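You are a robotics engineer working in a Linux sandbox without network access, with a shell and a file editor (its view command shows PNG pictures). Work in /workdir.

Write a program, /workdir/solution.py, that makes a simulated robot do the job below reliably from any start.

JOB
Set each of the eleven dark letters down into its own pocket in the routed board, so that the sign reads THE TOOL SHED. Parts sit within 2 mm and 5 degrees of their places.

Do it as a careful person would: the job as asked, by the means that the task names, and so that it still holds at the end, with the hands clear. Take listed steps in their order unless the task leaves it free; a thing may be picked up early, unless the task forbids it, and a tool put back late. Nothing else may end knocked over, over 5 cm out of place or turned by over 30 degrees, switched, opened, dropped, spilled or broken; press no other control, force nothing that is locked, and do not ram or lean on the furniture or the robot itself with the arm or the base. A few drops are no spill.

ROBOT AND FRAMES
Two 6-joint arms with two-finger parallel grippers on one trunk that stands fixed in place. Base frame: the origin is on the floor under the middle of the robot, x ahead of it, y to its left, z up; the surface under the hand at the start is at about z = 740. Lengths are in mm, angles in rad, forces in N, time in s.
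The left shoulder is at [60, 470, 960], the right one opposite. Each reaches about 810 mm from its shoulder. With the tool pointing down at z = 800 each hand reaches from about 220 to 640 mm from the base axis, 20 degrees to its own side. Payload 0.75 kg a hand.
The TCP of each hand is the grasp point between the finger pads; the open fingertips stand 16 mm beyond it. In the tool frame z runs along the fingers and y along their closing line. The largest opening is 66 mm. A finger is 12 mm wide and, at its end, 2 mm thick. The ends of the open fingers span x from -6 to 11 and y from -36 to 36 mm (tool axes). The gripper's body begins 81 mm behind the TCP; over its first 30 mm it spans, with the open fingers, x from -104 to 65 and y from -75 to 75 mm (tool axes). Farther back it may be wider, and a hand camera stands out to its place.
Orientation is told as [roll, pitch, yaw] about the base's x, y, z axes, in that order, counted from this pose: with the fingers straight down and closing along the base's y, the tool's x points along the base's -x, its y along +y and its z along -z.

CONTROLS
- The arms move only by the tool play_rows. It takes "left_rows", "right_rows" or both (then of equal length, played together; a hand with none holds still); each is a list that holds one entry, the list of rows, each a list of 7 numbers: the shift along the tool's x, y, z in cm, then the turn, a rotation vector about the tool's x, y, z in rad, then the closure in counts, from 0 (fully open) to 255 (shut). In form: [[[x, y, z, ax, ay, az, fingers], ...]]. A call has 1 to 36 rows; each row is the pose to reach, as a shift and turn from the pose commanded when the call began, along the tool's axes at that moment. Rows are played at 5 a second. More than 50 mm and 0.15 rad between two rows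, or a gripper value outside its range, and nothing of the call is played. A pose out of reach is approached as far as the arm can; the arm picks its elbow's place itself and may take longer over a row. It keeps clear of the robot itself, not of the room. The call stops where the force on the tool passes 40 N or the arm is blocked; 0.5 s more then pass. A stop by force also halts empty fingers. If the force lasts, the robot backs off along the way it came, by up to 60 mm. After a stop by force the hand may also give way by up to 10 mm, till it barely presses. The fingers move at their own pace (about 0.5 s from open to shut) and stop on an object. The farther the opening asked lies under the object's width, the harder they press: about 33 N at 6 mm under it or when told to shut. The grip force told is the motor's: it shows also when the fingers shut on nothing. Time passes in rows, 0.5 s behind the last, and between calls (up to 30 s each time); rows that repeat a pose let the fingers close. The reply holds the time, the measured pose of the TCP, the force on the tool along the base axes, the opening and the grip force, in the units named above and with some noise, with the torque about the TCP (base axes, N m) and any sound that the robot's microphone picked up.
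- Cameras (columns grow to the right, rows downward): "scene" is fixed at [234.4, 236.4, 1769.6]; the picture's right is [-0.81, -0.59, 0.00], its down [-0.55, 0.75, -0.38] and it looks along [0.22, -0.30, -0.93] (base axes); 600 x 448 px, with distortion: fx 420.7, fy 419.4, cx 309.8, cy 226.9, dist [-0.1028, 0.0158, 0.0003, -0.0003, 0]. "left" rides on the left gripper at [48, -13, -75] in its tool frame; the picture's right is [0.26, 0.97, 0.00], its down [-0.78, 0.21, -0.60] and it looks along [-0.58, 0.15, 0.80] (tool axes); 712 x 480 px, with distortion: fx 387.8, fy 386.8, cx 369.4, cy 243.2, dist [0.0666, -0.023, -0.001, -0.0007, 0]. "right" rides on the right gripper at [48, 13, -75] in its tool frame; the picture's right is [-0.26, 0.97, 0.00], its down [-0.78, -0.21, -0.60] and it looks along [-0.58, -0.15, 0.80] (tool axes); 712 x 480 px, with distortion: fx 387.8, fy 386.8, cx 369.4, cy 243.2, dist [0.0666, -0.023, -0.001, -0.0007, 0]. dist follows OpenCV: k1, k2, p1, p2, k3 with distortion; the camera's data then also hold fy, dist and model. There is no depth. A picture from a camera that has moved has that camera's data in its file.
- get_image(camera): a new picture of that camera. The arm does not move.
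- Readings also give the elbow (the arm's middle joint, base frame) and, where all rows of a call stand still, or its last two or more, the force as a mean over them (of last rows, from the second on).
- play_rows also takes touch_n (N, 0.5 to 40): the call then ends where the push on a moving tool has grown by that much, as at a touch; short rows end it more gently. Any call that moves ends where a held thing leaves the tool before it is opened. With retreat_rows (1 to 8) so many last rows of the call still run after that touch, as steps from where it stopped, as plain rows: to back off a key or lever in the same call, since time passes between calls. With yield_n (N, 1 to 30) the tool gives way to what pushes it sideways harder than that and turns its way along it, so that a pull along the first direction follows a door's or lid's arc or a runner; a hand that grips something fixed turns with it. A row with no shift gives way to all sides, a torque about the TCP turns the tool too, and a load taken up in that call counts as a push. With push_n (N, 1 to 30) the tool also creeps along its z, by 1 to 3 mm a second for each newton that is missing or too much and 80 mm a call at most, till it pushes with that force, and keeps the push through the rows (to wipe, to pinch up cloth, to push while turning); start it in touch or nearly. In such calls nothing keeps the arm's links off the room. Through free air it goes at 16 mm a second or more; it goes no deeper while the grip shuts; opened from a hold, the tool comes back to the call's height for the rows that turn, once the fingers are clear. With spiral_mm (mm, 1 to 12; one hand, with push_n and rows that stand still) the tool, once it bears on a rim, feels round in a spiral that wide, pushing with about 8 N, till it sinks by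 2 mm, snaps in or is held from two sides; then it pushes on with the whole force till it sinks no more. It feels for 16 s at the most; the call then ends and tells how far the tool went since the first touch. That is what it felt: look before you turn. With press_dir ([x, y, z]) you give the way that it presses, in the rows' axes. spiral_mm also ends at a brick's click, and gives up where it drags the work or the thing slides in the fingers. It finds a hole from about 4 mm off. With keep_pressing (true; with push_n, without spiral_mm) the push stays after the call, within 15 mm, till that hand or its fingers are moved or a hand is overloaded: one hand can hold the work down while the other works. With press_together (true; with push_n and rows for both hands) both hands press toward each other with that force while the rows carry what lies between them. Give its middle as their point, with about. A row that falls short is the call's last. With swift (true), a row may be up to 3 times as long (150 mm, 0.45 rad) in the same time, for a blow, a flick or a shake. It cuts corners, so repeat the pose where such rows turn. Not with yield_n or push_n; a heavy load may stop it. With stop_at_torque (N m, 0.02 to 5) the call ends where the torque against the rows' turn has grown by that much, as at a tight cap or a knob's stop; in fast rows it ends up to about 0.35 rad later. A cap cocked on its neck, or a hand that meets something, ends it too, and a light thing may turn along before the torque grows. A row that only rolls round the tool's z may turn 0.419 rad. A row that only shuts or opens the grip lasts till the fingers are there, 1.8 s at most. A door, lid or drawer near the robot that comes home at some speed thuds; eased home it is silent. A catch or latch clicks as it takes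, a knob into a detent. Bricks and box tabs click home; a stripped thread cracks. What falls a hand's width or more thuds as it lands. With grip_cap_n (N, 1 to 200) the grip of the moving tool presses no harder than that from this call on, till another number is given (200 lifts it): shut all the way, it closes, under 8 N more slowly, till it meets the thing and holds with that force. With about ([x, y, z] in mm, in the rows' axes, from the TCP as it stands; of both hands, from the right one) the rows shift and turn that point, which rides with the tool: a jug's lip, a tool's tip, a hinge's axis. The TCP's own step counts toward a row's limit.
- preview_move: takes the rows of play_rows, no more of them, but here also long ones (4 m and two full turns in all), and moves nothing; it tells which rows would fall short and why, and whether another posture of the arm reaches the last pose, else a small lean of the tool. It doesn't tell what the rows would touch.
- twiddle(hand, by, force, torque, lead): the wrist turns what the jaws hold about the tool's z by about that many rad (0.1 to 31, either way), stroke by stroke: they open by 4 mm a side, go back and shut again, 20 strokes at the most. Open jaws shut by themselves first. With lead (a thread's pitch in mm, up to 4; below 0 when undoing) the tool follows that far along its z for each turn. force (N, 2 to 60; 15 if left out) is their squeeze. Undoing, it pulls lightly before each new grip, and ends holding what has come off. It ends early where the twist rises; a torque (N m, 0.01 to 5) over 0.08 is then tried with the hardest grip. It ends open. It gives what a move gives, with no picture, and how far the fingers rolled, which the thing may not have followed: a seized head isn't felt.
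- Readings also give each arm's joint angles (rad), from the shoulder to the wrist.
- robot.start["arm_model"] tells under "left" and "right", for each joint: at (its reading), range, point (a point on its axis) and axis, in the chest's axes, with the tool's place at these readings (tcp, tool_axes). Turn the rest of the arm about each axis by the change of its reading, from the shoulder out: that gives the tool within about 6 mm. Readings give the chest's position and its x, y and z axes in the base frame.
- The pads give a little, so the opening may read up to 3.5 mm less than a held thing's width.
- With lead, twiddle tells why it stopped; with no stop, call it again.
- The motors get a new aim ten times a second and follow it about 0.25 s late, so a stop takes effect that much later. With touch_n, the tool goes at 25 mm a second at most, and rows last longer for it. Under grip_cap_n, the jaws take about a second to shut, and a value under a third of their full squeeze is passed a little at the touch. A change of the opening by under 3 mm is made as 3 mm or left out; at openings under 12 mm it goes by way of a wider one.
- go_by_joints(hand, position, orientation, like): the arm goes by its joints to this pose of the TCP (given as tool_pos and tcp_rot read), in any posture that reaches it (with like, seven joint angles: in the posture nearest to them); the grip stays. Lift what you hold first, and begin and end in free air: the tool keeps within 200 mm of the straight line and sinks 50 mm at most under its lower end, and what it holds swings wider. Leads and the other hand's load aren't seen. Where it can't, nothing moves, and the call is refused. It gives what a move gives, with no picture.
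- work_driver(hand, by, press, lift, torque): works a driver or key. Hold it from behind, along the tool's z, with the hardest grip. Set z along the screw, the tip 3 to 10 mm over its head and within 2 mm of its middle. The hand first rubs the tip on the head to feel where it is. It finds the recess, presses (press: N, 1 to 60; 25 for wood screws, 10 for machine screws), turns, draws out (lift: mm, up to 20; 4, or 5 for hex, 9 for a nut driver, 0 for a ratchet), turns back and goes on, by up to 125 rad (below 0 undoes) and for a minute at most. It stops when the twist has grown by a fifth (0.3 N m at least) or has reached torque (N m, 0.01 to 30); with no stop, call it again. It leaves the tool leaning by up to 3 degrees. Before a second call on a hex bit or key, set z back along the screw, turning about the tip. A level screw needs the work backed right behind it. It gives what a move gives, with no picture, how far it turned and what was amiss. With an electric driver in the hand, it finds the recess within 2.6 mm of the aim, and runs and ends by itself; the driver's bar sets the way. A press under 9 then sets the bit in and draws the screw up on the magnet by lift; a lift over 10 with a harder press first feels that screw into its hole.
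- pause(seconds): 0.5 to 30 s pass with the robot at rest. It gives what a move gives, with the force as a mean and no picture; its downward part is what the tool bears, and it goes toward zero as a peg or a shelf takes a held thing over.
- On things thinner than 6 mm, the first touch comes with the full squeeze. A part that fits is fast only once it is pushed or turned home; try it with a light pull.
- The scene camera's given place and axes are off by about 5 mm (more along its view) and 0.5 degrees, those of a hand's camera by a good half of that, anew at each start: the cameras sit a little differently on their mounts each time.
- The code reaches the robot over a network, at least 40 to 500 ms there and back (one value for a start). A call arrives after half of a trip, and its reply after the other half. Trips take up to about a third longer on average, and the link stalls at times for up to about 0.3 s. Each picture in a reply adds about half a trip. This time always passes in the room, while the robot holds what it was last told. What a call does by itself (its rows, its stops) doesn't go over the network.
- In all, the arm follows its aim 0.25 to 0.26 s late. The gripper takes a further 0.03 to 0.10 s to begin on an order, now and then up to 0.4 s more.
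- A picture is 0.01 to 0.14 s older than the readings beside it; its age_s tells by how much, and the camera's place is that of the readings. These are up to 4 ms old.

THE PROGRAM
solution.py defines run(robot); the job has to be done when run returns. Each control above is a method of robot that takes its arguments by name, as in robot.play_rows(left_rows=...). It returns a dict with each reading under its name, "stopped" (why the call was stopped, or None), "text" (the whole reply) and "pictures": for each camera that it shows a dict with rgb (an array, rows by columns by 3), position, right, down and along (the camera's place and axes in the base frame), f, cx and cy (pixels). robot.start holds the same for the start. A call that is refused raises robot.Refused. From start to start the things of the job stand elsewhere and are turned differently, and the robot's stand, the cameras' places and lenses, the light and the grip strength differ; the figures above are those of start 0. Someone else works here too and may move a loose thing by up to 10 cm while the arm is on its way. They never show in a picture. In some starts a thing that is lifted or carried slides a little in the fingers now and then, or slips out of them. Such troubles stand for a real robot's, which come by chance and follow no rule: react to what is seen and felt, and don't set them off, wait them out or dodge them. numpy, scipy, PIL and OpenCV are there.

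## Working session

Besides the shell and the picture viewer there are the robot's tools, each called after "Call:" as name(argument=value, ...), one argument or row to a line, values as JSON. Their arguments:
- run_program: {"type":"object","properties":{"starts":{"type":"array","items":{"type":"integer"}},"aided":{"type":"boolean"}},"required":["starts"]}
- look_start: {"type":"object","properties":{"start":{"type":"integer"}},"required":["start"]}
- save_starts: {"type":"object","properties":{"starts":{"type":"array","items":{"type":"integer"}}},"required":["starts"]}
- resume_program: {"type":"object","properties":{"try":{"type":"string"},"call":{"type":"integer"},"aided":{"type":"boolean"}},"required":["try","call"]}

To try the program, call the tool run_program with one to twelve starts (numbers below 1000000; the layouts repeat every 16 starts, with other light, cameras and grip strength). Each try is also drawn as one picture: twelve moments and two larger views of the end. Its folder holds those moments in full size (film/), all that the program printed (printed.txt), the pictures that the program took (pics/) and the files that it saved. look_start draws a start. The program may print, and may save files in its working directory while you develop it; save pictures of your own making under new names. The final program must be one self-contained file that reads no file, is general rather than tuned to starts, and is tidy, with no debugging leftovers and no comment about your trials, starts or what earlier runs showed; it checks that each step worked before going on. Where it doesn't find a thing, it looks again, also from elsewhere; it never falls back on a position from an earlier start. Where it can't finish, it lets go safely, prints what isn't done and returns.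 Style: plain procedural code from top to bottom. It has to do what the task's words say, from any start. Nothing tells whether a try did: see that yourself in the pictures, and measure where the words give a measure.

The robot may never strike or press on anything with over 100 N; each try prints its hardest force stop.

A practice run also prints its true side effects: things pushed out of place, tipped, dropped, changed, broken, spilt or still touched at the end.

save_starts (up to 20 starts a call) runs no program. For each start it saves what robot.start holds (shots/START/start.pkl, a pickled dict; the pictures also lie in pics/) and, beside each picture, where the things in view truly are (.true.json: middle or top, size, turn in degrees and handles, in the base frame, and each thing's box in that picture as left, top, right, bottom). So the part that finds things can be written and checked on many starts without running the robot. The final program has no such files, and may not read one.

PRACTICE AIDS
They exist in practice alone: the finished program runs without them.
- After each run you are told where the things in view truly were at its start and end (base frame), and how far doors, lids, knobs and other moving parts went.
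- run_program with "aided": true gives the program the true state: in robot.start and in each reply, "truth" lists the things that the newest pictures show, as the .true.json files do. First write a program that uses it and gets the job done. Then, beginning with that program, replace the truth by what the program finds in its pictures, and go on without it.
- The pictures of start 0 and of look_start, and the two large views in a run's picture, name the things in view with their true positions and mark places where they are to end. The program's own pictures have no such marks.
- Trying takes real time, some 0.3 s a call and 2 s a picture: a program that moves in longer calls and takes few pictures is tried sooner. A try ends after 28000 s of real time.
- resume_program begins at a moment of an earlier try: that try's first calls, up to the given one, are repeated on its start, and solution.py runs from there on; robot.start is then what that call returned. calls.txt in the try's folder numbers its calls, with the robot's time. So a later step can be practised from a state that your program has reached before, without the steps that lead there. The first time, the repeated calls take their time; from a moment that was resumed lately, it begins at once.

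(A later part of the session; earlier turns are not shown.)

```bash
cd /workdir && cat src/h_plan.py src/i_travel.py
```

```text
# ---------------------------------------------------------------- planning grips

# Where a letter has two faces opposite each other: the closing line, its middle, and the width there.
GRIPS = {
    "T": [("y", (0, 0), 46), ("x", (0, -5), 9)],
    "H": [("x", (0, 0), 32), ("y", (-11.5, 0), 46), ("y", (11.5, 0), 46)],
    "E": [("y", (-2, 0), 46), ("x", (0, 18.5), 32), ("x", (0, -18.5), 32)],
    "L": [("y", (-11.5, 0), 46), ("x", (-11.5, 5), 9)],
    "S": [("y", (0, 0), 46)],
    "O": [("x", (0, 0), 32), ("y", (0, 0), 46)],
    "D": [("x", (0, 0), 32), ("y", (-5, 0), 46)],
}
GRIP_HEIGHT = 11.0      # of the fingertips over a letter's underside
LEANS = np.radians(np.arange(-40, 57, 4))   # about the closing line; below zero the camera is on top
CARRY_Z = 808.0         # the fingertips travel at least this high
CARD_SIZE = (420.0, 193.0, 265.0)
BAY = (-590.0, 495.0)   # the hands stay between these y, or high over the things beyond the upper one


def box_points(low, high, spacing):
    """Points all over the faces of a box."""
    axes = [np.linspace(a, b, 2 + int((b - a) / spacing)) for a, b in zip(low, high)]
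    grid = np.stack(np.meshgrid(*axes), -1).reshape(-1, 3)
    return grid[((grid == low) | (grid == high)).any(1)]


# The gripper's rail, its motor and the camera.
BODY_POINTS = np.vstack([box_points((-42, -76, -150), (40, 76, -81), 22), box_points((-104, -33, -150), (-42, 33, -81), 22),
                         box_points((40, -28, -100), (66, 28, -80), 14), box_points((40, -26, -80), (58, 26, -67), 14)])
FINGER_POINTS = points_along(FINGER_HULLS[0][[0, 0, 1, 2]], FINGER_HULLS[0][[3, 4, 6, 5]], 5, -2.5)[0]


def grips_of(kind, skews):
    """The ways to hold a letter, each with the tool's pose in the letter's frame and the width there.

    A skew is a roll and a twist of the closing line against the faces, in degrees.
    """
    grips = []
    for (line, middle, width), yaw, lean, (roll, twist) in itertools.product(GRIPS[kind], (0, 180), LEANS, skews):
        yaw += 90 if line == "x" else 0
        R = about_z(np.radians(yaw + twist)) @ turn((np.radians(roll), 0, 0)) @ about_y(-lean) @ FINGERS_DOWN
        tip = np.array([*middle, GRIP_HEIGHT - THICK / 2 - abs(roll) * width / 130])
        grips.append({"tool": frame(tip - R @ TIP, R), "width": width, "name": (kind, middle, yaw),
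                      "cost": 2 * (lean + 0.15) ** 2 + np.hypot(*middle) / 20 + 0.3 * (abs(roll) + abs(twist))})
    return grips


SQUARE_GRIPS = {kind: grips_of(kind, [(0, 0)]) for kind in GRIPS}
ALL_GRIPS = {kind: grips_of(kind, list(itertools.product((0, -9, 9), (0, -10, 10)))) for kind in GRIPS}


def but(letters, letter):
    return [other for other in letters if other is not letter]


def loose_letters(world, kinds):
    return [letter for letter in world["letters"] if letter["kind"] in kinds and letter["pocket"] is None]


def distance_outside(outside):
    """From how far points lie outside each face of a solid, how far they are from it."""
    return np.linalg.norm(np.maximum(outside, 0), axis=1) + np.minimum(outside.max(1), 0)


def distance_to_box(points, pose, half):
    return distance_outside(np.abs(carry(inverse(pose), points)) - half)


def distance_to_card(world, points):
    """The card leans back from its front foot, which is the x axis of its frame."""
    x, y, z = carry(inverse(world["card"]), points).T
    slope = np.arctan2(CARD_SIZE[2], 0.68 * CARD_SIZE[1])
    return distance_outside(np.stack([np.abs(x) - CARD_SIZE[0] / 2, z * np.cos(slope) - y * np.sin(slope),
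                                      z - CARD_SIZE[2]], 1))


def clearance(world, points, spared):
    """How far points keep from the table, the board, the card and the letters, but for the spared one."""
    under_board = raised(world["board"], -THICK)
    nearest = min(points[:, 2].min() - TABLE_Z, distance_to_card(world, points).min() - 6,
                  distance_to_box(points, under_board, (190, 90, THICK)).min(),
                  distance_to_box(points, under_board, (206, 106, 8)).min())
    for letter in world["letters"]:
        if letter is not spared and np.linalg.norm(points - letter["pose"][:3, 3], axis=1).min() < nearest + 30:
            nearest = min(nearest, distance_to_box(points, letter["pose"], (16, 23, THICK / 2)).min())
    return nearest


def body_clearance(world, tool, spared):
    body = carry(tool, BODY_POINTS)
    beyond = np.maximum(BAY[1] - body[:, 1], body[:, 2] - TABLE_Z - 45)
    return min(clearance(world, body, spared), beyond.min(), body[:, 1].min() - BAY[0])


def finger_clearance(world, tool, gap, spared):
    return clearance(world, carry(tool, np.vstack([on_finger(FINGER_POINTS, sign, gap) for sign in (-1, 1)])), spared)


def pose_cost(world, arm, tool, gap, spared):
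    """How awkward it is to come down to a pose with the fingers so far open; infinite where it can't be done."""
    if arm["out"] * tool[1, 3] < -200:
        return np.inf
    margin = min(reach_margin(arm, tool), reach_margin(arm, raised(tool, 45)))
    if margin < 0.03:
        return np.inf
    body_room = body_clearance(world, tool, spared)
    if body_room < 6:
        return np.inf
    finger_room = finger_clearance(world, tool, gap, spared)
    return 0.15 / margin + 15 / body_room + 1 / finger_room if finger_room > 0.3 else np.inf


def opening_for(world, letter, pose, grip):
    """The widest opening at which the fingers fit beside a letter."""
    for spare in (20, 13):
        if finger_clearance(world, pose @ grip["tool"], grip["width"] + spare, letter) > 2.5:
            return grip["width"] + spare
    return grip["width"] + 7


def pick_cost(world, arm, letter, pose, grip):
    cost = pose_cost(world, arm, pose @ grip["tool"], grip["width"] + 7, letter)
    if np.isfinite(cost):
        cost += (20 + grip["width"] - opening_for(world, letter, pose, grip)) / 10
    return cost


def grip_cost(world, arm, grip):
    return grip["cost"] + 1.5 * world["failures"].count((arm["side"], grip["name"]))


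def seat_of(world, pocket):
    """The pose of a letter that sits in a pocket."""
    _, x, y = POCKETS[pocket]
    return world["board"] @ frame((x, y, THICK / 2 - POCKET_DEPTH))


def seatings(world, arms, letter, pocket):
    """The moves that end with a letter in a pocket, the cheapest first."""
    moves = []
    for same in symmetries(letter["kind"])[:2 if letter["kind"] in HALF_TURN_ALIKE else 1]:
        seat = seat_of(world, pocket) @ same
        for arm in arms:
            for grip in SQUARE_GRIPS[letter["kind"]]:
                cost = pose_cost(world, arm, seat @ grip["tool"], grip["width"] + 6, letter) + grip_cost(world, arm, grip)
                if np.isfinite(cost):
                    moves.append({"letter": letter, "arm": arm, "grip": grip, "goal": seat, "pocket": pocket, "cost": cost})
    return sorted(moves, key=lambda move: move["cost"])


def pickings(world, arms, letter):
    """The moves that begin with picking a letter up where it lies, the cheapest first."""
    moves = [{"letter": letter, "arm": arm, "grip": grip, "pocket": None,
              "cost": pick_cost(world, arm, letter, letter["pose"], grip) + grip_cost(world, arm, grip)}
             for arm in arms for grip in ALL_GRIPS[letter["kind"]]]
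    return sorted((move for move in moves if np.isfinite(move["cost"])), key=lambda move: move["cost"])


def cheapest(world, moves, pose, limit):
    """The best of some moves whose other end is at a pose on the table; None if none is under the limit."""
    best = None
    for move in moves:
        if move["cost"] + 0.5 > limit:
            break
        cost = move["cost"] + pick_cost(world, move["arm"], move["letter"], pose, move["grip"])
        if cost < limit:
            best, limit = dict(move, cost=cost), cost
    return best


def free_rests(world, letter):
    """Poses on free places of the table, where a letter can be put down for a new grip."""
    places = [(x, -160) for x in (0, -70, 70, -140, 140)] + [(x, y) for x in (-270, 270) for y in (-130, -30)]
    poses = [world["board"] @ flat(x, y, -THICK / 2, yaw) for x, y in places for yaw in np.radians(np.arange(0, 360, 30))]
    others = [other["pose"][:2, 3] for other in but(world["letters"], letter)]
    return [pose for pose in poses if all(np.linalg.norm(pose[:2, 3] - other) > 75 for other in others)]


def next_move(world, arms, letters, pocket):
    """The move that takes one of some letters into a pocket, or to a place from which it can go there."""
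    best, limit = None, 40.0
    endings = [seatings(world, arms, letter, pocket) for letter in letters]
    for letter, ending in zip(letters, endings):
        move = cheapest(world, ending, letter["pose"], limit)
        if move:
            best, limit = move, move["cost"]
    for letter, ending in zip(letters, endings):
        if ending and limit > ending[0]["cost"] + 5:
            beginning = pickings(world, arms, letter)
            for rest in free_rests(world, letter) if beginning else []:
                second = cheapest(world, ending, rest, limit - 1 - beginning[0]["cost"])
                first = second and cheapest(world, beginning, rest, limit - 1 - second["cost"])
                if first:
                    best, limit = dict(first, goal=rest), first["cost"] + second["cost"] + 1
    return best


def clearing_move(world, arms, letters, pocket):
    """A move that takes a neighbour away from one of some letters that can't be picked up for it, or None."""
    for letter in letters:
        for other in but(loose_letters(world, OUTLINES), letter):
            if np.linalg.norm(other["pose"][:3, 3] - letter["pose"][:3, 3]) < 160:
                if next_move(dict(world, letters=but(world["letters"], other)), arms, [letter], pocket):
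                    beginning = pickings(world, arms, other)
                    moves = [(cheapest(world, beginning, rest, 40), rest) for rest in free_rests(world, None)]
                    moves = [dict(move, goal=rest) for move, rest in moves if move]
                    if moves:
                        return min(moves, key=lambda move: move["cost"])
    return None


# ---------------------------------------------------------------- getting about

def room_for(world, arm, q):
    """How far the hand, with anything in it, keeps from the things on the table."""
    tool = true_tool(arm["side"], q, arm["errors"])
    load = carry(tool, box_points((-30, -36, 0), (30, 36, 36), 36))
    return min(body_clearance(world, tool, arm["held"]), clearance(world, load, arm["held"]))


def swing_path(world, arm, start, goal):
    """Joint angles from one posture to another, drawn up and in on the way as far as needed."""
    def path(lift, fold, count):
        part = np.linspace(0, 1, count + 1)[1:, None]
        return start + (goal - start) * part + np.sin(np.pi * part) * (0, -lift, fold, 0, 0, 0)

    wanted = min(30, room_for(world, arm, start) - 2, room_for(world, arm, goal) - 2)
    best = None
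    for lift, fold in ((0, 0), (0.1, 0.08), (0.2, 0.3), (0.3, 0.3), (0.45, 0.7), (0.7, 0.9)):
        room = min(room_for(world, arm, q) for q in path(lift, fold, 14))
        if best is None or room > best[0]:
            best = (room, lift, fold)
        if room >= wanted:
            break
    poses = [tool_of(arm["side"], q) for q in [start, *path(*best[1:], 14)]]
    steps = np.array([step_between(a, b) for a, b in zip(poses, poses[1:])])
    rows = 14 * max(np.linalg.norm(steps[:, :3], axis=1).max() / 36, np.linalg.norm(steps[:, 3:], axis=1).max() / 0.13)
    return list(path(*best[1:], 1 + int(rows)))


def aloft(tool):
    return raised(tool, max(0.0, CARRY_Z - carry(tool, TIP)[2]))


def travel(robot, world, arm, goal):
    """Goes straight up, across, and straight down to a goal; tells whether nothing stopped the arm."""
    now = tool_now(arm)
    if np.linalg.norm(step_between(now, goal) * (1, 1, 0, 50, 50, 50)) < 12 and goal[2, 3] > now[2, 3]:
        path = straight_path(arm, now, raised(now, goal[2, 3] - now[2, 3]), 8) + [joints_for(arm, goal)]
    else:
        path = straight_path(arm, now, aloft(now), 15)
        path += swing_path(world, arm, path[-1], joints_for(arm, aloft(goal)))
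        path += straight_path(arm, aloft(goal), goal, 12)
    return not follow(robot, arm, path + path[-1:])


def hand_pose(x, y, z, yaw, lean):
    """A pose of the tool with its yaw and its lean about the closing line in degrees."""
    return frame((x, y, z), about_z(np.radians(yaw)) @ about_y(-np.radians(lean)) @ FINGERS_DOWN)


def park_pose(arm):
    return hand_pose(290, arm["out"] * 330, 1010, 0, 0)


def park(robot, world, arm):
    if np.linalg.norm(step_between(tool_now(arm), park_pose(arm))[:3]) > 40:
        travel(robot, world, arm, park_pose(arm))


def make_way(robot, world, arms, arm):
    """Parks the other arm."""
    for other in arms:
        if other is not arm:
            park(robot, world, other)


# ---------------------------------------------------------------- calibrating against the board

def board_mask(world, view, arm):
    """The pixels in which neither the fingers nor any letter hide the board."""
    covered = np.zeros_like(view["free"])
    for letter in world["letters"]:
        pose = tool_now(arm) @ letter["hold"] if letter is arm["held"] else letter["pose"]
        if letter is arm["held"] or pose[2, 3] > TABLE_Z + THICK:
            covered |= grown(silhouette(view, letter["kind"], pose), int(2 + 1.5 * pixels_per_mm(view, pose[:3, 3])))
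    return view["free"] & (1 - covered)


def sight_board(world, arm, view, doubt):
    """Puts a view in its true place by the board in it, which may be so many mm from where it is expected.

    Returns how many edge points bear that out, 0 if the board wasn't found.
    """
    board = world["board"]
    if doubt > 5:
        board = search_board(view, board, doubt, np.radians(np.arange(-8, 9, 2)))[0]
    board, share, count = fit_board(view, board, view["free"], (10, 8, 6, 4, 3, 2, 2))
    if share < 0.6 or count < 80:
        return 0
    view["pose"] = world["board"] @ inverse(board) @ view["pose"]
    return count


def learn_from(arm, view, count):
    learn_errors(arm, arm["q"], view["pose"] @ inverse(arm["mount"]), 0.25 * max(1, 500 / count))


def calibrate(robot, world, arm):
    """Finds the camera's place on the hand and the arm's errors; tells whether that worked."""
    out, (x, y) = arm["out"], world["board"][:2, 3]
    for shift in (0, -25, 25):
        travel(robot, world, arm, hand_pose(x - 55 + shift, y + out * 70, 820, 0, -10))
        views, gaps = [], []
        for gap in (32, FULL_GAP):
            set_gap(robot, arm, gap)
            views.append(look(robot, arm))
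            gaps.append(arm["gap"])
        arm["mount"], share = fit_mount(views, gaps, arm["mount"])
        if share > 0.6:
            break
    else:
        return False
    for ahead, aside, z, yaw, lean in ((-55, 70, 830, 0, -10), (-20, 40, 855, 85, -28), (-70, 110, 880, 20, -22),
                                       (-90, 150, 920, -45, -5), (-50, 70, 845, -55, 22), (-10, 150, 870, -100, 10),
                                       (30, 90, 860, -150, -28)):
        tool = hand_pose(x + ahead, y + out * aside, z, out * yaw, lean)
        if reach_margin(arm, tool) > 0 and travel(robot, world, arm, tool):
            view = look(robot, arm)
            count = sight_board(world, arm, view, 70 if len(arm["sightings"]) < 3 else 16)
            if count:
                learn_from(arm, view, count)
    return len(arm["sightings"]) >= 4
```

```bash
cd /workdir && cat src/j_find.py src/k_handle.py
```

```text
# ---------------------------------------------------------------- finding the board and the card

def locate_board(view, cell):
    everywhere = np.radians(np.arange(0, 360, 3))
    board = search_board(view, flat(480, 0, TABLE_Z + THICK, 0), 260, everywhere, cell)[0]
    return search_board(view, board, 10, np.radians(np.arange(-3, 3.1, 0.5)))


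def locate_card(board, view):
    """The card's foot is a long step from table to white behind the board. Returns its frame and a score."""
    u, v = np.meshgrid(np.arange(-450, 451, 3.0), np.arange(96, 340, 3.0))
    best, card = -1.0, None
    for angle in np.radians(np.arange(-20, 21)):
        pose = raised(board, -THICK) @ flat(0, 0, 0, angle)
        pixels = project(view, carry(pose, np.stack([u, v, 0 * u], -1)))
        blue, seen = np.log(sample(view["rgb"][..., 2], pixels) + 5), within(view["free"], pixels)
        step = np.clip(blue[4:] - blue[:-4], 0, 0.7) / 0.7 * seen[4:] * seen[:-4]
        _, score, _, (i, j) = cv2.minMaxLoc(cv2.blur(step, (int(CARD_SIZE[0] / 3) | 1, 3), borderType=cv2.BORDER_CONSTANT))
        if score > best:
            best, card = score, pose @ frame((u[0, i], v[j + 2, 0], 0))
    return card, best


def find_board_and_card(robot, world, arms):
    """Looks from the scene camera, with the arms now here and now there, and at need from the hands."""
    views, board_score, card_score = [], 0.42, 0.5
    for x, y, by_hand in ((290, 330, False), (190, 210, False), (250, 470, False), (420, 220, True), (360, 170, True)):
        for arm in arms:
            follow(robot, arm, [joints_for(arm, hand_pose(x, arm["out"] * y, 1010, 0, 0))] * 2)
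        if by_hand:
            views += [look(robot, arm) for arm in arms]
        else:
            picture = robot.get_image(camera="scene")["pictures"]["scene"]
            views.append(make_view(picture, camera_pose(picture)))
        for view in views[-2:] if by_hand else views[-1:]:
            board, score = locate_board(view, 4)
            if by_hand and fit_board(view, board, view["free"], (8, 6, 4, 3, 2, 2))[1] < 0.6:
                continue
            if score > board_score:
                world["board"], board_score = board, score
            if score > 0.42:
                card, score = locate_card(board, view)
                if score > card_score:
                    world["card_by_board"], card_score = inverse(board) @ card, score
        if board_score > (0.65 if len(views) < 3 else 0.42) and card_score > 0.9:
            break
    if "board" in world and "card_by_board" in world:
        world["card"] = world["board"] @ world.pop("card_by_board")
    return "card" in world


# ---------------------------------------------------------------- finding the letters

SPOTS = at_height(np.stack(np.meshgrid(np.arange(240, 861, 25), np.arange(-540, 511, 25)), -1).reshape(-1, 2), TABLE_Z + 9)


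def over_board(world, points, margin):
    return (np.abs(carry(inverse(world["board"]), points)[..., :2]) < np.array([190, 90]) + margin).all(-1)


def paint_on_board(world, view, mask, loops, z):
    pixels = [project(view, carry(world["board"], at_height(np.array(loop), z))) for loop in loops]
    if min(part.min() for part in pixels) > -5000:
        cv2.fillPoly(mask, [np.rint(np.clip(part, -5000, 5000)).astype(np.int32) for part in pixels], 1)


def silhouettes(view, letters):
    mask = np.zeros_like(view["free"])
    for letter in letters:
        mask |= silhouette(view, letter["kind"], letter["pose"])
    return mask


def letter_map(world, arm, view):
    """How letter-like each pixel is; 0 where the fingers or the board's dark fittings are."""
    ground = at_height(SPOTS[:, :2], TABLE_Z)
    ground = ground[~over_board(world, ground, 30) & (distance_to_card(world, ground) > 20)]
    pixels = project(view, np.vstack([ground + (x, y, 0) for x in (-8, 0, 8) for y in (-8, 0, 8)]))
    x, y = np.rint(pixels[within(view["free"], pixels)]).astype(int).T
    if len(x) > 150 or (arm["table_hue"] is None and len(x)):
        arm["table_hue"] = np.median(hues(view)[y, x], 0)
    fittings = np.zeros_like(view["free"])
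    for loop, z in [(loop, 0) for loop in DIAMONDS] + [(loop, z) for loop in BRACKETS for z in (-THICK, -10)]:
        paint_on_board(world, view, fittings, [loop], z)
    if arm["table_hue"] is None:
        return np.zeros(fittings.shape, np.float32)
    return letter_likeness(view, arm["table_hue"]) * (1 - fittings)


def dark_spots(world, view, likeness):
    """The middles of letter-sized patches that look like a letter, the clearest first."""
    x, y = np.meshgrid(np.arange(200, 900, 3.0), np.arange(-570, 550, 3.0))
    points = np.stack([x, y, np.full(x.shape, TABLE_Z + THICK / 2)], -1)
    points[over_board(world, points, 0), 2] += THICK
    pixels = project(view, points)
    near = np.linalg.norm(points - view["pose"][:3, 3], axis=-1) < 480
    clear = distance_to_card(world, points.reshape(-1, 3)).reshape(x.shape) > 3
    plan = np.clip(sample(likeness, pixels), 0, 1) * (within(view["free"], pixels) & near & clear)
    too_large = cv2.morphologyEx((plan > 0.3).astype(np.uint8), cv2.MORPH_OPEN, np.ones((23, 23), np.uint8))
    patches = cv2.GaussianBlur(plan * (1 - grown(too_large, 4)), (0, 0), 4)
    peaks = (patches >= cv2.dilate(patches, np.ones((15, 15), np.uint8))) & (patches > 0.2)
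    return points[peaks][np.argsort(-patches[peaks])][:12]


def recheck(world, view, likeness, letter):
    """Brings what is known of a letter up to date with a view; forgets a letter that has gone."""
    pose = letter["pose"]
    if within(view["free"], project(view, carry(pose, MODELS[letter["kind"]]["points"]))).mean() < 0.75:
        return
    likeness = likeness * (1 - grown(silhouettes(view, but(world["letters"], letter)), 1))
    fit = judge_letter(view, likeness, letter["kind"], pose, RESTING)
    if fit["seen"] < 0.7 or fit["scale"] < 0.9:
        return
    if fit["fill"] < 0 or (fit["score"] < 0.6 and fit["scale"] > 0.8 * letter["scale"]):
        world["letters"] = but(world["letters"], letter)
    elif fit["scale"] > 0.8 * letter["scale"]:
        if fit["scale"] > 1.25 * letter["scale"] and tilt_of(pose) < 0.05:
            other = identify(view, likeness, pose[:3, 3], pose[2, 3] - THICK / 2, FACE_UP, 10)
            if other and other["score"] > fit["score"] + 0.03:
                fit = other
        letter.update(kind=fit["kind"], pose=fit["pose"], scale=max(fit["scale"], letter["scale"]))


def observe(world, arm, view):
    """Updates the known letters from a view. Returns the dark spots that it couldn't explain."""
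    likeness, puzzles = letter_map(world, arm, view), []
    for letter in but(loose_letters(world, OUTLINES), arm["held"]):
        recheck(world, view, likeness, letter)
    likeness = likeness * (1 - grown(silhouettes(view, world["letters"]), 3))
    for spot in dark_spots(world, view, likeness):
        if any(np.linalg.norm(letter["pose"][:2, 3] - spot[:2]) < 22 for letter in world["letters"]):
            continue
        fit = identify(view, likeness, spot, spot[2] - THICK / 2, FACE_UP, 18)
        if fit and fit["score"] > 0.75 and fit["seen"] > 0.75 and fit["scale"] > 0.95:
            world["letters"].append({"kind": fit["kind"], "pose": fit["pose"], "scale": fit["scale"], "pocket": None})
            likeness = likeness * (1 - grown(silhouette(view, fit["kind"], fit["pose"]), 2))
        else:
            puzzles.append(spot)
    return puzzles


def plan_viewpoints(robot, world, arm):
    """Lists poses from which the arm can look over the table, each with how well it shows each spot."""
    view = look(robot, arm)
    free = finger_mask(view, arm["mount"], FULL_GAP, 12)
    around = SPOTS[:, None] + np.array([(24, 0, 0), (-24, 0, 0), (0, 24, 0), (0, -24, 0), (0, 0, 9)])
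    for x, y, z, yaw, lean in itertools.product(range(300, 661, 60), range(-60, 421, 60), (880, 945),
                                                (30, 0, -40, -80), (-28, -12, 10)):
        tool = hand_pose(x, arm["out"] * y, z, arm["out"] * yaw, lean)
        if reach_margin(arm, tool) > 0.12 and room_for(world, arm, joints_for(arm, tool)) > 35:
            view["pose"] = tool @ arm["mount"]
            rays = SPOTS - view["pose"][:3, 3]
            scale = view["focal"][0] / np.maximum(rays @ view["pose"][:3, 2], 20)
            quality = np.clip((scale - 0.9) / 0.7, 0, 1) * np.clip((-unit(rays)[:, 2] - 0.5) / 0.25, 0, 1)
            arm["viewpoints"].append((tool, quality * within(free, project(view, around)).all(1)))


def nearness(point, spread):
    return np.exp(-0.5 * (np.linalg.norm(SPOTS[:, :2] - point[:2], axis=1) / spread) ** 2)


def count_of(world, kind):
    return sum(letter["kind"] == kind for letter in world["letters"])


def missing_kinds(world):
    return [kind for kind in OUTLINES if count_of(world, kind) < sum(pocket[0] == kind for pocket in POCKETS)]


def search(robot, world, arms, kinds, interest, looks):
    """Looks over the table, first where the interest is greatest, till no letter of some kinds is missing."""
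    interest = interest * (distance_to_card(world, SPOTS) > 15)
    options = [(arm, tool, quality) for arm in arms for tool, quality in arm["viewpoints"]]
    puzzled = np.zeros(len(SPOTS))
    for _ in range(looks):
        if not set(kinds) & set(missing_kinds(world)):
            return
        here = {arm["side"]: tool_now(arm)[:3, 3] for arm in arms}
        gains = [quality @ interest / (900 + np.linalg.norm(tool[:3, 3] - here[arm["side"]])) for arm, tool, quality in options]
        arm, tool, quality = options.pop(int(np.argmax(gains)))
        make_way(robot, world, arms, arm)
        arm["closure"] = 0
        travel(robot, world, arm, tool)
        interest = interest * (1 - 0.9 * quality)
        for spot in observe(world, arm, look(robot, arm)):
            interest = interest + 8 * nearness(spot, 18) * 0.3 ** puzzled
            puzzled = puzzled + nearness(spot, 30)


# ---------------------------------------------------------------- holding a letter

STEADY, FRESH, SLIDING = springs(0.3, 0.3), springs(1.5, 1), springs((5, 0.5, 5), (1, 8, 1))


def holding(world, arm):
    """Whether the fingers still have their letter; if not, it counts as lost where the hand is."""
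    if arm["held"] and arm["gap"] < 4:
        world["letters"], world["last_seen"] = but(world["letters"], arm["held"]), tool_now(arm)[:3, 3]
        arm["held"] = None
    return arm["held"] is not None


def pinched(tool, pose, grip):
    """A letter's pose in the tool's frame, once the pads have centred and squared it."""
    hold = inverse(tool) @ pose
    asked = hold @ grip["tool"]
    middle = carry(asked, TIP)
    return frame(middle * (1, 0, 1), turn(np.cross(asked[:3, 1], (0, 1, 0)))) @ frame(-middle) @ hold


def fit_hold(world, arm, view, stiffness):
    """Finds how the held letter sits in the fingers, where it may have slid; tells whether it was seen."""
    letter, from_tool = arm["held"], dict(view, pose=arm["mount"])
    kind, hold = letter["kind"], letter["hold"]
    clutter = silhouettes(view, but(world["letters"], letter))
    for pocket, x, y in POCKETS:
        paint_on_board(world, view, clutter, [np.array(loop) + (x, y) for loop in OUTLINES[pocket]], 0)

    def fit(guess, reaches, stiffness, handicap):
        outside = grown(1 - silhouette(from_tool, kind, guess), 1)
        pose, share, count = fit_letter(from_tool, kind, guess, reaches, stiffness,
                                        view["free"] & (1 - (grown(clutter, 4) & outside)))
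        return share - handicap, pose

    fits = [fit(hold, (4, 3, 2, 2) if stiffness is STEADY else (7, 5, 3, 2, 2), stiffness, 0),
            fit(hold, (12, 9, 7, 5, 3, 2, 2), SLIDING, 0.06)]
    if max(score for score, _ in fits) < 0.55:
        for x, z, swing in itertools.product((-5, 0, 5), (-4, 1, 6), (-0.4, -0.2, 0, 0.2, 0.4)):
            guess = frame(TIP + (x, 0, z), about_y(swing)) @ frame(-TIP) @ hold
            fits.append(fit(guess, (12, 9, 6, 4, 3, 2, 2), SLIDING, 0.1))
    score, hold = max(fits, key=lambda fit: fit[0])
    if score > 0.3:
        letter["hold"] = hold
    letter["pose"] = tool_now(arm) @ letter["hold"]
    return score > 0.3


def pick_up(robot, world, move):
    """Looks at a letter from close by, grips it and lifts it; tells whether the hand now has it."""
    arm, letter, grip = move["arm"], move["letter"], move["grip"]
    kind, expected = letter["kind"], letter["pose"]
    world["last_seen"] = expected[:3, 3]
    arm["closure"] = closure_for(opening_for(world, letter, expected, grip))
    if not travel(robot, world, arm, raised(expected @ grip["tool"], 28)):
        return False
    view = look(robot, arm)
    observe(world, arm, view)
    for letter in loose_letters(world, kind):
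        if (np.array(misfit(kind, letter["pose"], expected)) < (15, 0.25)).all():
            break
    else:
        return False
    mask = view["free"] & (1 - silhouettes(view, but(world["letters"], letter)))
    pose, share, _ = fit_letter(view, kind, nearest_alike(kind, letter["pose"], expected), (7, 5, 3, 2, 2),
                                springs((5, 5, 0.8), (0.3, 0.3, 5)), mask)
    if share < 0.35:
        world["letters"] = but(world["letters"], letter)
        return False
    letter["pose"], tool = pose, pose @ grip["tool"]
    if body_clearance(world, tool, letter) < 2 or finger_clearance(world, tool, arm["gap"], letter) < -1:
        return False
    if not go_straight(robot, arm, tool, 8):
        settle(robot, arm, tool, np.array([1.5, 1.5, 1.2, 0.03, 0.03, 0.03]), 5)
    if np.linalg.norm(step_between(tool_now(arm), tool)[:3]) < 4:
        opening = arm["gap"]
        set_gap(robot, arm, 0)
        if abs(arm["gap"] - grip["width"]) < 4.5:
            letter["hold"], arm["held"] = pinched(tool_now(arm), pose, grip), letter
            go_straight(robot, arm, aloft(tool), 10)
            return holding(world, arm)
        set_gap(robot, arm, opening)
    go_straight(robot, arm, raised(tool_now(arm), 30), 8)
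    return False


def let_go(robot, world, arm, spare):
    """Eases the arm's push, opens by so many mm and draws the fingers up."""
    letter = arm["held"]
    letter["pose"], letter["scale"] = tool_now(arm) @ letter["hold"], 1.0
    play(robot, arm, [arm["q"] - sag(arm["q"]) + arm["bias"]])
    set_gap(robot, arm, arm["gap"] + 1 + spare)
    arm["held"], world["last_seen"] = None, letter["pose"][:3, 3]
    go_straight(robot, arm, raised(tool_now(arm), 30), 6)


def rest_for(world, arm, wish):
    """A free place on the table that the held letter can be taken to, as like a wished one as may be."""
    letter = arm["held"]

    def cost(rest):
        return (pose_cost(world, arm, rest @ inverse(letter["hold"]), arm["gap"] + 10, letter)
                + np.linalg.norm(step_between(rest, wish) / (50, 50, 50, 0.2, 0.2, 0.2)))
    return min(free_rests(world, letter), key=cost)


def set_down(robot, world, arm, wish):
    """Puts the held letter on a free place of the table."""
    letter = arm["held"]
    for _ in range(3):
        rest = rest_for(world, arm, wish)
        travel(robot, world, arm, raised(rest, 30) @ inverse(letter["hold"]))
        if not holding(world, arm):
            return
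        view = look(robot, arm)
        fit_hold(world, arm, view, FRESH)
        observe(world, arm, view)
        if all(np.linalg.norm(other["pose"][:2, 3] - rest[:2, 3]) > 65 for other in but(world["letters"], letter)):
            break
    tool = rest @ inverse(letter["hold"])
    if not go_straight(robot, arm, raised(tool, 2), 7):
        settle(robot, arm, raised(tool, 2), np.array([5, 5, 1.5, 0.05, 0.05, 0.2]), 2)
        bias = arm["bias"]
        go_straight(robot, arm, raised(tool_now(arm), -4), 2)
        arm["bias"] = bias
    if holding(world, arm):
        let_go(robot, world, arm, 14)
        letter["pose"] = flat(*letter["pose"][:2, 3], rest[2, 3], yaw_of(letter["pose"]))


# ---------------------------------------------------------------- setting a letter into its pocket

def look_over_board(robot, world, arm):
    """A view that is placed by the board in it, and how far the arm is off its calibration there."""
    view = look(robot, arm)
    of_board = dict(view, free=board_mask(world, view, arm))
    count = sight_board(world, arm, of_board, 0) or sight_board(world, arm, of_board, 16)
    if not count:
        return view, None
    learn_from(arm, of_board, count)
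    view["pose"] = of_board["pose"]
    return view, view["pose"] @ inverse(tool_now(arm) @ arm["mount"])


def feel_for_pocket(robot, world, arm, seat, drift):
    """Lowers the held letter onto its pocket and slides it about lightly till it sinks; tells whether it did."""
    hold = arm["held"]["hold"]

    def miss():
        return step_between(drift @ tool_now(arm) @ hold, seat)

    def tool_at(height):
        return inverse(drift) @ raised(seat, height) @ inverse(hold)

    for _ in range(5):
        if go_straight(robot, arm, tool_at(POCKET_DEPTH + 2.5), 4) or not holding(world, arm):
            return False
        if (np.abs(miss()[:3] + (0, 0, POCKET_DEPTH + 2.5)) < (0.6, 0.6, 1.5)).all():
            break
    bias = arm["bias"]
    stopped = go_straight(robot, arm, tool_at(POCKET_DEPTH - 3), 2)
    arm["bias"] = bias
    at_rim, most = tool_at(POCKET_DEPTH), np.array([6, 6, 0, 0, 0, 0.08])
    lead, shift, pushes = arm["aim"] - joints_for(arm, at_rim), np.zeros(6), 0
    for stroke in range(14):
        if stopped or not holding(world, arm):
            return False
        step, way = miss(), np.array([np.cos(2.4 * stroke), np.sin(2.4 * stroke), 0, 0, 0, 0])
        if -step[2] < 1.0 or (pushes >= 2 and -step[2] < 2.6):
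            return True
        sinking = -step[2] < 3.4 and pushes < 4
        pushes += sinking
        if not sinking:
            shift = np.clip(shift + step * (0.8, 0.8, 0, 0, 0, 0.5) + 0.06 * stroke * way, -most, most)
        press = np.array([0, 0, -min(8, 4 * pushes) * sinking, 0, 0, 0])
        stopped = play(robot, arm, [lead + joints_for(arm, moved(at_rim, shift + press + wiggle * way)) for wiggle in (1.5, -1.5, 0)])
    return False


def sits_well(world, arm, view, letter):
    """Whether a view shows a letter down in its pocket; None if it shows too little of it."""
    kind, seat = letter["kind"], seat_of(world, letter["pocket"])
    own, scale = silhouette(view, kind, seat), pixels_per_mm(view, seat[:3, 3])
    mask = view["free"] & (1 - grown(silhouettes(view, but(world["letters"], letter)) & (1 - own), 1))
    reaches = [max(2, round(scale * mm)) for mm in (2.5, 1.8, 1.2, 0.8, 0.5, 0.5)]
    pose, share, count = fit_letter(view, kind, seat, reaches, springs(1.5, 1.5), mask, lowest=0)
    if count < 45 or scale < 1.5:
        return None
    shift, angle = misfit(kind, pose, seat)
    dark = letter_map(world, arm, view)[(silhouette(view, kind, raised(seat, 3)) & own & mask) > 0].mean()
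    return bool(share > 0.35 and dark > 0.1 and shift < 1.8 and angle < np.radians(4))


def set_into_pocket(robot, world, arm, pocket, seat):
    """Sets the held letter into a pocket and checks it there; else puts it back on the table."""
    letter = arm["held"]
    seen = fit_hold(world, arm, look(robot, arm), FRESH)
    for _ in range(3):
        tool = seat @ inverse(letter["hold"])
        if not seen or reach_margin(arm, tool) < 0 or body_clearance(world, tool, letter) < 4:
            break
        travel(robot, world, arm, raised(tool, POCKET_DEPTH + 18))
        if not holding(world, arm):
            return False
        view, drift = look_over_board(robot, world, arm)
        seen = fit_hold(world, arm, view, STEADY)
        if seen and drift is not None and feel_for_pocket(robot, world, arm, seat, drift):
            let_go(robot, world, arm, 7)
            letter.update(pose=seat, pocket=pocket)
            if sits_well(world, arm, look_over_board(robot, world, arm)[0], letter) is False:
                world["letters"] = but(world["letters"], letter)
                return False
            return True
        if not holding(world, arm):
            return False
    set_down(robot, world, arm, letter["pose"])
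    return False
```

```bash
cd /workdir && cat src/z_main.py dev/trace.py dev/lib.py dev/build.sh dev/ed.py; ls runs; ls dev
```

```text
# ---------------------------------------------------------------- the job

def open_pockets(world):
    filled = [letter["pocket"] for letter in world["letters"]]
    return [pocket for pocket in range(len(POCKETS)) if pocket not in filled]


def fill_pocket(robot, world, arms, pocket):
    kind = POCKETS[pocket][0]
    for _ in range(7):
        search(robot, world, arms, kind, 0.03 + nearness(world["last_seen"], 90), 16)
        if pocket not in open_pockets(world):
            return
        letters = loose_letters(world, kind)
        move = next_move(world, arms, letters, pocket) or clearing_move(world, arms, letters, pocket)
        if move is None:
            return
        arm = move["arm"]
        make_way(robot, world, arms, arm)
        if pick_up(robot, world, move):
            if move["pocket"] is None:
                set_down(robot, world, arm, move["goal"])
                continue
            if set_into_pocket(robot, world, arm, pocket, move["goal"]):
                return
        world["failures"].append((arm["side"], move["grip"]["name"]))


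def inspect_sign(robot, world, arms):
    """Looks at all letters in the board again; one that doesn't sit well counts as lost."""
    unchecked = [letter for letter in world["letters"] if letter["pocket"] is not None]
    for side, x, y, yaw in ((1, -90, -40, 0), (0, 90, -40, 0), (0, 10, -40, 0), (0, 130, -20, 30), (1, -130, -20, -30)):
        if not unchecked:
            return
        arm = arms[side]
        make_way(robot, world, arms, arm)
        arm["closure"] = 0
        travel(robot, world, arm, hand_pose(*carry(world["board"], (x, y + 60, 85)), yaw, -24))
        view, drift = look_over_board(robot, world, arm)
        for letter in list(unchecked) if drift is not None else []:
            verdict = sits_well(world, arm, view, letter)
            if verdict:
                unchecked = but(unchecked, letter)
            elif verdict is False:
                letter["doubted"] = True
    for letter in unchecked:
        if letter.get("doubted"):
            world["letters"], world["last_seen"] = but(world["letters"], letter), letter["pose"][:3, 3]


def make_sign(robot, world, arms):
    for arm in arms:
        go_by_joints(robot, arm, joints_for(arm, park_pose(arm)))
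    if not find_board_and_card(robot, world, arms):
        print("The board and the card behind it were not found.")
        return
    for arm in arms:
        make_way(robot, world, arms, arm)
        if not calibrate(robot, world, arm):
            print(f"The {arm['side']} hand's camera could not be placed by the board.")
            return
        plan_viewpoints(robot, world, arm)
    world["last_seen"] = world["board"][:3, 3]
    search(robot, world, arms, OUTLINES, 1.0 * ~over_board(world, SPOTS, 0), 24)
    for _ in range(3):
        for pocket in open_pockets(world):
            fill_pocket(robot, world, arms, pocket)
        inspect_sign(robot, world, arms)
        if not open_pockets(world):
            return


def run(robot):
    arms = [new_arm(robot.start, side) for side in ("right", "left")]
    world = {"letters": [], "failures": []}
    try:
        make_sign(robot, world, arms)
    except robot.Refused as refusal:
        print("The robot refused a move:", refusal)
    for arm in arms if "card" in world else []:
        if holding(world, arm):
            set_down(robot, world, arm, tool_now(arm) @ arm["held"]["hold"])
        park(robot, world, arm)
    for pocket in open_pockets(world):
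        print(f"Not done: the {POCKETS[pocket][0]} in pocket {pocket + 1} of {len(POCKETS)}.")


# ======== development tracing
import pickle, time, traceback, copy
np.set_printoptions(precision=2,suppress=True,linewidth=200)
G=globals(); R=[None]; SNAP=[]
class Logged:
    def __init__(s,robot):
        s.r=robot; s.start=robot.start; s.Refused=robot.Refused; s.log=[('start',{},robot.start)]; s.truth=robot.start.get('truth',[]); s.last=robot.start
    def __getattr__(s,name):
        def call(**kw):
            try: r=getattr(s.r,name)(**kw)
            except s.Refused as e:
                s.log.append((name,kw,{'refused':str(e)})); print('REFUSED',name,e); raise
            s.log.append((name,kw,r))
            if 'truth' in r: s.truth=r['truth']
            if 't' in r: s.last=r
            if r.get('stopped'): P('STOPPED',name,r['stopped'])
            for l in r.get('text','').split('\n'):
                if 'sound' in l.lower() or 'thud' in l: P('SOUND',l[:150])
            return r
        return call
def P(*a): print('[%d %.0fs]'%(len(R[0].log)-1,R[0].last['t']),*a,flush=True)
def sp(T): return '(%.1f %.1f %.1f y%.0f t%.1f)'%(*T[:3,3],np.degrees(yaw_of(T)),np.degrees(tilt_of(T)))
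def sd(A,B):
    d=step_between(A,B); return '%s %s'%(d[:3],np.degrees(d[3:]))
def tr(world,pose):
    T=[t for t in R[0].truth if 'letter' in t['name']]
    if not T: return ''
    p=(flat(495,0,758,-np.pi/2)@inverse(world['board'])@pose)[:3,3]
    t=min(T,key=lambda t:np.linalg.norm(np.array(t['centre'])-p))
    return 'TRUE %s d%s y%s t%s'%(t['name'][0],np.round(np.array(t['centre'])-p,1),t['yaw'],t['tilt'])
def snap(tag,world,arm):
    SNAP.append((tag,len(R[0].log)-1,copy.deepcopy(({k:v for k,v in world.items()},{k:v for k,v in arm.items() if k not in('viewpoints','sightings')}))))
def wrap(name):
    def deco(fn):
        inner=G[name]; G[name]=lambda *a,**k: fn(inner,*a,**k)
    return deco
@wrap('find_board_and_card')
def _(f,robot,world,arms):
    r=f(robot,world,arms); P('board',r and (sp(world['board']),sp(world['card']))); return r
@wrap('calibrate')
def _(f,robot,world,arm):
    r=f(robot,world,arm); P('calibrated',arm['side'],r,len(arm['sightings']),arm['errors'][:6],arm['errors'][6:9]); return r
@wrap('plan_viewpoints')
def _(f,robot,world,arm):
    t=time.process_time(); f(robot,world,arm); P('viewpoints',len(arm['viewpoints']),'%.1fs'%(time.process_time()-t))
@wrap('observe')
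def _(f,world,arm,view):
    snap('observe',world,arm); old={id(l):(l,l['kind'],l['pose']) for l in world['letters']}; t=time.process_time(); r=f(world,arm,view); o=[]
    for l in world['letters']:
        if id(l) not in old: o.append('+%s%s s%.1f %s'%(l['kind'],sp(l['pose']),l['scale'],tr(world,l['pose'])))
        else:
            _,k,p=old.pop(id(l))
            if k!=l['kind']: o.append('KIND %s>%s'%(k,l['kind']))
            elif np.linalg.norm(p[:3,3]-l['pose'][:3,3])>3: o.append('shift %s %s'%(k,l['pose'][:3,3]-p[:3,3]))
    o+=['GONE %s%s'%(k,sp(p)) for _,k,p in old.values()]
    P('  observe',arm['side'],sp(tool_now(arm)),'%.1fs'%(time.process_time()-t),'; '.join(o),'puzzles',[p[:2].astype(int).tolist() for p in r]); return r
@wrap('next_move')
def _(f,world,arms,letters,pocket):
    t=time.process_time(); m=f(world,arms,letters,pocket)
    P('== pocket',pocket,POCKETS[pocket][0],len(letters),m and (m['arm']['side'],sp(m['letter']['pose']),m['grip']['name'][1:],m['grip']['width'],'lean %.0f'%np.degrees(np.arccos(-m['grip']['tool'][2,2])),'cost %.1f'%m['cost'],'direct' if m['pocket'] is not None else 'STAGE '+sp(m['goal'])),'%.1fs'%(time.process_time()-t)); return m
@wrap('clearing_move')
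def _(f,world,arms,letters,pocket):
    m=f(world,arms,letters,pocket); P('== CLEARING',m and m['letter']['kind']); return m
@wrap('pinched')
def _(f,tool,pose,grip):
    P('  pinch off',sd(pose@grip['tool'],tool)); return f(tool,pose,grip)
@wrap('pick_up')
def _(f,robot,world,move):
    r=f(robot,world,move); P('  picked' if r else '  PICK FAILED','gap',move['arm']['gap'],'grip',robot.last.get(move['arm']['side']+'_grasp_force')); return r
FITS=[]
@wrap('fit_letter')
def _(f,*a,**k):
    r=f(*a,**k); FITS.append(r); return r
@wrap('fit_hold')
def _(f,world,arm,view,stiff):
    snap('hold',world,arm); FITS.clear(); h=arm['held']['hold']; r=f(world,arm,view,stiff)
    P('  hold' if r else '  HOLD UNSEEN',['%.2f/%d'%x[1:] for x in FITS[:2]],'MULTI %.2f'%max(x[1] for x in FITS[2:]) if len(FITS)>2 else '',sd(h,arm['held']['hold']),tr(world,view['pose']@inverse(arm['mount'])@arm['held']['hold'])); return r
@wrap('look_over_board')
def _(f,robot,world,arm):
    before=tool_now(arm); v,d=f(robot,world,arm)
    if d is None: P('  BOARD UNSEEN')
    elif np.linalg.norm(step_between(before,d@tool_now(arm))[:3])>1.5: P('  drift',sd(before,d@tool_now(arm)))
    return v,d
@wrap('feel_for_pocket')
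def _(f,robot,world,arm,seat,drift):
    n=len(robot.log); hold=arm['held']['hold']; r=f(robot,world,arm,seat,drift); s=arm['side']; o=[]
    for _,_,rep in robot.log[n:]:
        d=step_between(seat,drift@true_tool(s,joints_of(s,read_tool(rep,s)),arm['errors'])@hold); o.append('%.1f,%.1f,%.1f'%tuple(d[:3]))
    P('  sank' if r else '  NO SINK',len(o),' '.join(o),'rot',np.degrees(d[3:])); return r
@wrap('sits_well')
def _(f,world,arm,view,letter):
    snap('sits%d'%letter['pocket'],world,arm); FITS.clear(); r=f(world,arm,view,letter); p,s,n=FITS[0]; seat=seat_of(world,letter['pocket'])
    if r is not None or n>30: P('  sits' if r else '  SITS? %s'%r,letter['kind'],'%.2f/%d'%(s,n),sd(seat,p),tr(world,seat))
    return r
@wrap('set_down')
def _(f,robot,world,arm,wish):
    l=arm['held']; f(robot,world,arm,wish); P('  set down',l['kind'],sp(l['pose']))
@wrap('holding')
def _(f,world,arm):
    l=arm['held']; r=f(world,arm)
    if l and not r: P('  DROPPED',l['kind'],sp(tool_now(arm)))
    return r
_run=run
def run(robot):
    R[0]=Logged(robot)
    try: _run(R[0])
    finally:
        P('end cpu %.0f'%time.process_time()); pickle.dump(R[0].log,open('log.pkl','wb')); pickle.dump(SNAP,open('snap.pkl','wb'))
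import glob,pickle,sys,time
for _f in sorted(glob.glob('/workdir/src/[a-z]_*.py')): exec(compile(open(_f).read(),_f,'exec'))
np.set_printoptions(precision=2,suppress=True,linewidth=220)
def shots(run):
    L=pickle.load(open(f'/workdir/runs/{run}/log.pkl','rb')); out=[]; st={}
    for t,r,kw in L:
        if t=='snap':
            out.append(dict(h=kw['h'],kind=kw.get('kind'),pic=r['pictures'][kw['h']],r=dict(st),truth=r.get('truth'),kw=kw))
        else: st.update({k:v for k,v in r.items() if k!='pictures'})
    return out,L[0][1]
RUNS=[f'005_start{i}' for i in (1,4,6,9,11,13)]
TRUE_BOARD=flat(495,0,758,-np.pi/2)
def save(name,ims,cols):
    ims=list(ims)
    while len(ims)%cols: ims.append(ims[0]*0)
    cv2.imwrite('/workdir/pics/'+name,np.clip(np.vstack([np.hstack(ims[i:i+cols]) for i in range(0,len(ims),cols)]),0,255).astype(np.uint8)[:,:,::-1])
def plot(series,w=300,h=260,title=''):
    im=np.full((h,w,3),255,np.uint8); X=np.concatenate([np.asarray(s[0],float) for s in series]); Y=np.concatenate([np.asarray(s[1],float) for s in series])
    x0,x1,y0,y1=X.min(),X.max()+1e-9,Y.min(),Y.max()+1e-9
    for (x,y),c in zip(series,[(200,0,0),(0,0,200),(0,140,0),(150,100,0),(150,0,150),(0,140,140)]*9):
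        P=np.column_stack([35+(np.asarray(x)-x0)/(x1-x0)*(w-45),h-20-(np.asarray(y)-y0)/(y1-y0)*(h-40)]).astype(np.int32)
        cv2.polylines(im,[P],False,c,1,cv2.LINE_AA)
        for p in P: cv2.circle(im,tuple(map(int,p)),1,c,-1)
    for t,p in (('%.1f'%y1,(0,22)),('%.1f'%y0,(0,h-20)),('%.1f'%x0,(30,h-4)),('%.1f'%x1,(w-45,h-4)),(title,(w//2-30,12))): cv2.putText(im,t,p,0,0.4,(0,0,0),1,cv2.LINE_AA)
    return im
def load(run):
    return pickle.load(open(f'/workdir/runs/{run}/log.pkl','rb')),pickle.load(open(f'/workdir/runs/{run}/snap.pkl','rb'))
def view_at(L,i,arm):
    v=make_view(L[i][2]['pictures'][arm['side']],tool_now(arm)@arm['mount']); v['free']=finger_mask(v,arm['mount'],arm['gap'],4); return v
def dots(im,view,kind,pose,col,z=1,c=(0,0),lowest=-99):
    P=visible_edges(view,kind,pose)[0]; P=P[P[:,2]>lowest]
    for p in (project(view,carry(pose,P))-c)*z+(z-1)/2: cv2.circle(im,(int(p[0]*4),int(p[1]*4)),4,col,-1,cv2.LINE_AA,2)
def crop(view,pose,items,size=400,mm=80,gain=1.5,lowest=-99):
    z=size/(mm*pixels_per_mm(view,pose[:3,3])); c=project(view,pose[:3,3])-size/2/z
    im=np.clip(cv2.warpAffine(view['rgb']*gain,np.array([[z,0,-z*c[0]+(z-1)/2],[0,z,-z*c[1]+(z-1)/2]]),(size,size),flags=cv2.INTER_CUBIC),0,255).astype(np.uint8)
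    for kind,p,col in items: dots(im,view,kind,p,col,z,c,lowest)
    return im
#!/bin/bash
# build.sh [extra files]: concatenates the sources into solution.py
cd /workdir
cat src/[a-z]_*.py "$@" > solution.py
python3 -m py_compile solution.py && wc -l solution.py
def sub(f,a,b):
    f='/workdir/'+f; s=open(f).read(); assert s.count(a)==1,(f,a,s.count(a)); open(f,'w').write(s.replace(a,b,1))
002_start1
003_start0
004_start0
004_start1
005_start1
005_start11
005_start13
005_start4
005_start6
005_start9
006_start0
006_start1
007_start0
008_start0
009_start0
010_start1
011_start1
011_start2
012_start1
012_start2
013_start0
013_start10
013_start12
013_start14
013_start15
013_start3
013_start4
013_start5
013_start7
013_start8
014_start3
014_start4
ba.py
ba_cams.pkl
base0.py
base1.py
boardfits.pkl
build.sh
ds.pkl
e1.py
e2.py
e3.py
ed.py
fing.py
harness.py
kin.py
lib.py
mont.py
mounts.pkl
p1.py
p2.py
p3.py
p4.py
p5.py
p6.py
p7.py
q1.py
q2.py
q3.py
q4.py
q5.py
q6.py
q8.py
q9.py
seats.pkl
t1.py
t10.py
t11.py
t12.py
t2.py
t3.py
t4.out
t4.py
t5.py
t6.py
t7.py
t8.py
t9.py
trace.py
u.py
x1.py
x2.py
x3.py
```

```bash
cd /workdir && cat dev/q8.py dev/q9.py; cat dev/q5.py
```

```text
from lib import *
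ims=[]; D=[]
for run in ('014_start3','014_start4'):
    L,S=load(run); seen=set()
    for tag,i,(w,arm) in S:
        if not tag.startswith('sits'): continue
        p=int(tag[4:]); l=[l for l in w['letters'] if l['pocket']==p][0]
        v=view_at(L,i,arm); vb=dict(v,free=board_mask(w,v,arm)); c=sight_board(w,arm,vb,0) or sight_board(w,arm,vb,16); v['pose']=vb['pose']
        r=sits_well(w,arm,v,l)
        if r is None: continue
        key=(p,tuple(np.round(v['pose'][:3,3]/20)))
        if key in seen: continue
        seen.add(key); D.append((run,i,p,w,arm,{k:x for k,x in v.items()},l,c))
        if r is False:
            seat=seat_of(w,p); im=crop(v,seat,[(l['kind'],seat,(0,255,0))],lowest=0); cv2.putText(im,'%s %d %s b%d'%(run[-2:],i,l['kind'],c),(3,15),0,0.5,(255,255,255)); ims.append(im)
print(len(D),len(ims)); save('q8.png',ims[:12],4); pickle.dump(D,open('seats.pkl','wb'))
from lib import *
D=pickle.load(open('seats.pkl','rb'))
def test(w,arm,view,letter,seat):
    kind=letter['kind']; own, scale = silhouette(view, kind, seat), pixels_per_mm(view, seat[:3, 3])
    mask = view["free"] & (1 - grown(silhouettes(view, but(w["letters"], letter)) & (1 - own), 1))
    p,s,n=fit_letter(view,kind,seat,[max(2,round(scale*m)) for m in (1.0,0.6,0.5)],springs((0.25,0.25,0.15),(0.15,0.15,0.5)),mask,0)
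    d=step_between(seat,p)
    p2,s2,n2=fit_letter(view,kind,seat,[max(2,round(scale*m)) for m in (3,2.2,1.5,1,0.6,0.5)],springs(3,4),mask,0)
    a=carry(seat,MODELS[kind]['corners']); a=a[:len(a)//2]; b=carry(p2,MODELS[kind]['corners'])[:len(a)]
    img=np.linalg.norm(project(view,a)-project(view,b),axis=1).mean()/scale
    return s,s2,n,img,np.linalg.norm(d[:3])
def tilt(ax,ang,e): return frame(e,turn(np.array(ax)*np.radians(ang)))@frame(-np.array(e,float))
N={'ok':np.eye(4),'up3':frame((0,0,3)),'up6':frame((0.8,0,6)),'up6b':frame((0,-1,6)),'tx':tilt((1,0,0),7,(0,-23,-9)),'tx-':tilt((1,0,0),-7,(0,23,-9)),'ty':tilt((0,1,0),10,(16,0,-9)),'ty-':tilt((0,1,0),-10,(-16,0,-9))}
for k,Pt in N.items():
    R=np.array([test(w,arm,v,l,seat_of(w,p)@inverse(Pt)) for run,i,p,w,arm,v,l,c in D if c]); R=R[R[:,2]>=45]
    print(k,len(R),'stiff',np.percentile(R[:,0],[0,10,50,90,100]),'gain',np.percentile(R[:,1]-R[:,0],[0,10,50,90,100]),'img',np.percentile(R[:,3],[0,10,50,90,100]),'d',np.percentile(R[:,4],[0,10,50,90,100]))
L,S=load('014_start3')
for i in (937,939,940): print(i,L[i][0],[ (k,L[i][2][k]) for k in ('left_joint angles','right_joint angles','right_ft_force','right_tool_pos')])
from lib import *
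import json
CARD={0:(683,82,-87),1:(700,-69,-95),2:(687,21,-90),3:(702,27,-95),4:(672,0,-91),5:(701,-36,-84),6:(685,-13,-82),7:(672,6,-93),8:(702,-59,-93),9:(714,117,-87),10:(690,-30,-90),11:(680,-90,-89),12:(699,30,-95),13:(709,38,-91),14:(642,0,-88),15:(665,-9,-83)}
def world_of(s):
    st=pickle.load(open(f'/workdir/shots/{s}/start.pkl','rb')); T={}
    for c in ('scene','left','right'):
        for t in json.load(open(f'/workdir/shots/{s}/pics/000_{c}.true.json'))['things']:
            if 'letter' in t['name']: T[tuple(t['centre'])]=t
    w=dict(board=TRUE_BOARD,card=flat(*CARD[s][:2],740,np.radians(CARD[s][2])),failures=[],letters=[dict(kind=t['name'][0].upper(),pose=flat(*t['centre'],np.radians(t['yaw'])),pocket=None,scale=1) for t in T.values()])
    return w,[new_arm(st,h) for h in ('right','left')]
if __name__=='__main__':
  for s in (0,4,5,7):
    w,arms=world_of(s); o=[]; t=time.time()
    for p in range(11):
        for k in range(4):
            m=next_move(w,arms,loose_letters(w,POCKETS[p][0]),p) or clearing_move(w,arms,loose_letters(w,POCKETS[p][0]),p)
            if m is None: o.append(POCKETS[p][0]+':NONE' if loose_letters(w,POCKETS[p][0]) else '-'); break
            m['letter']['pose']=m['goal']; m['letter']['pocket']=m['pocket']
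            o.append('%s%s%s%.1f/%.0f'%(m['letter']['kind'],m['arm']['side'][0],'' if m['pocket'] is not None else '*',m['cost'],np.degrees(np.arcsin(-m['grip']['tool'][2,0]))))
            if m['pocket'] is not None: break
    print(s,' '.join(o),'%.0fs'%(time.time()-t),flush=True)
```

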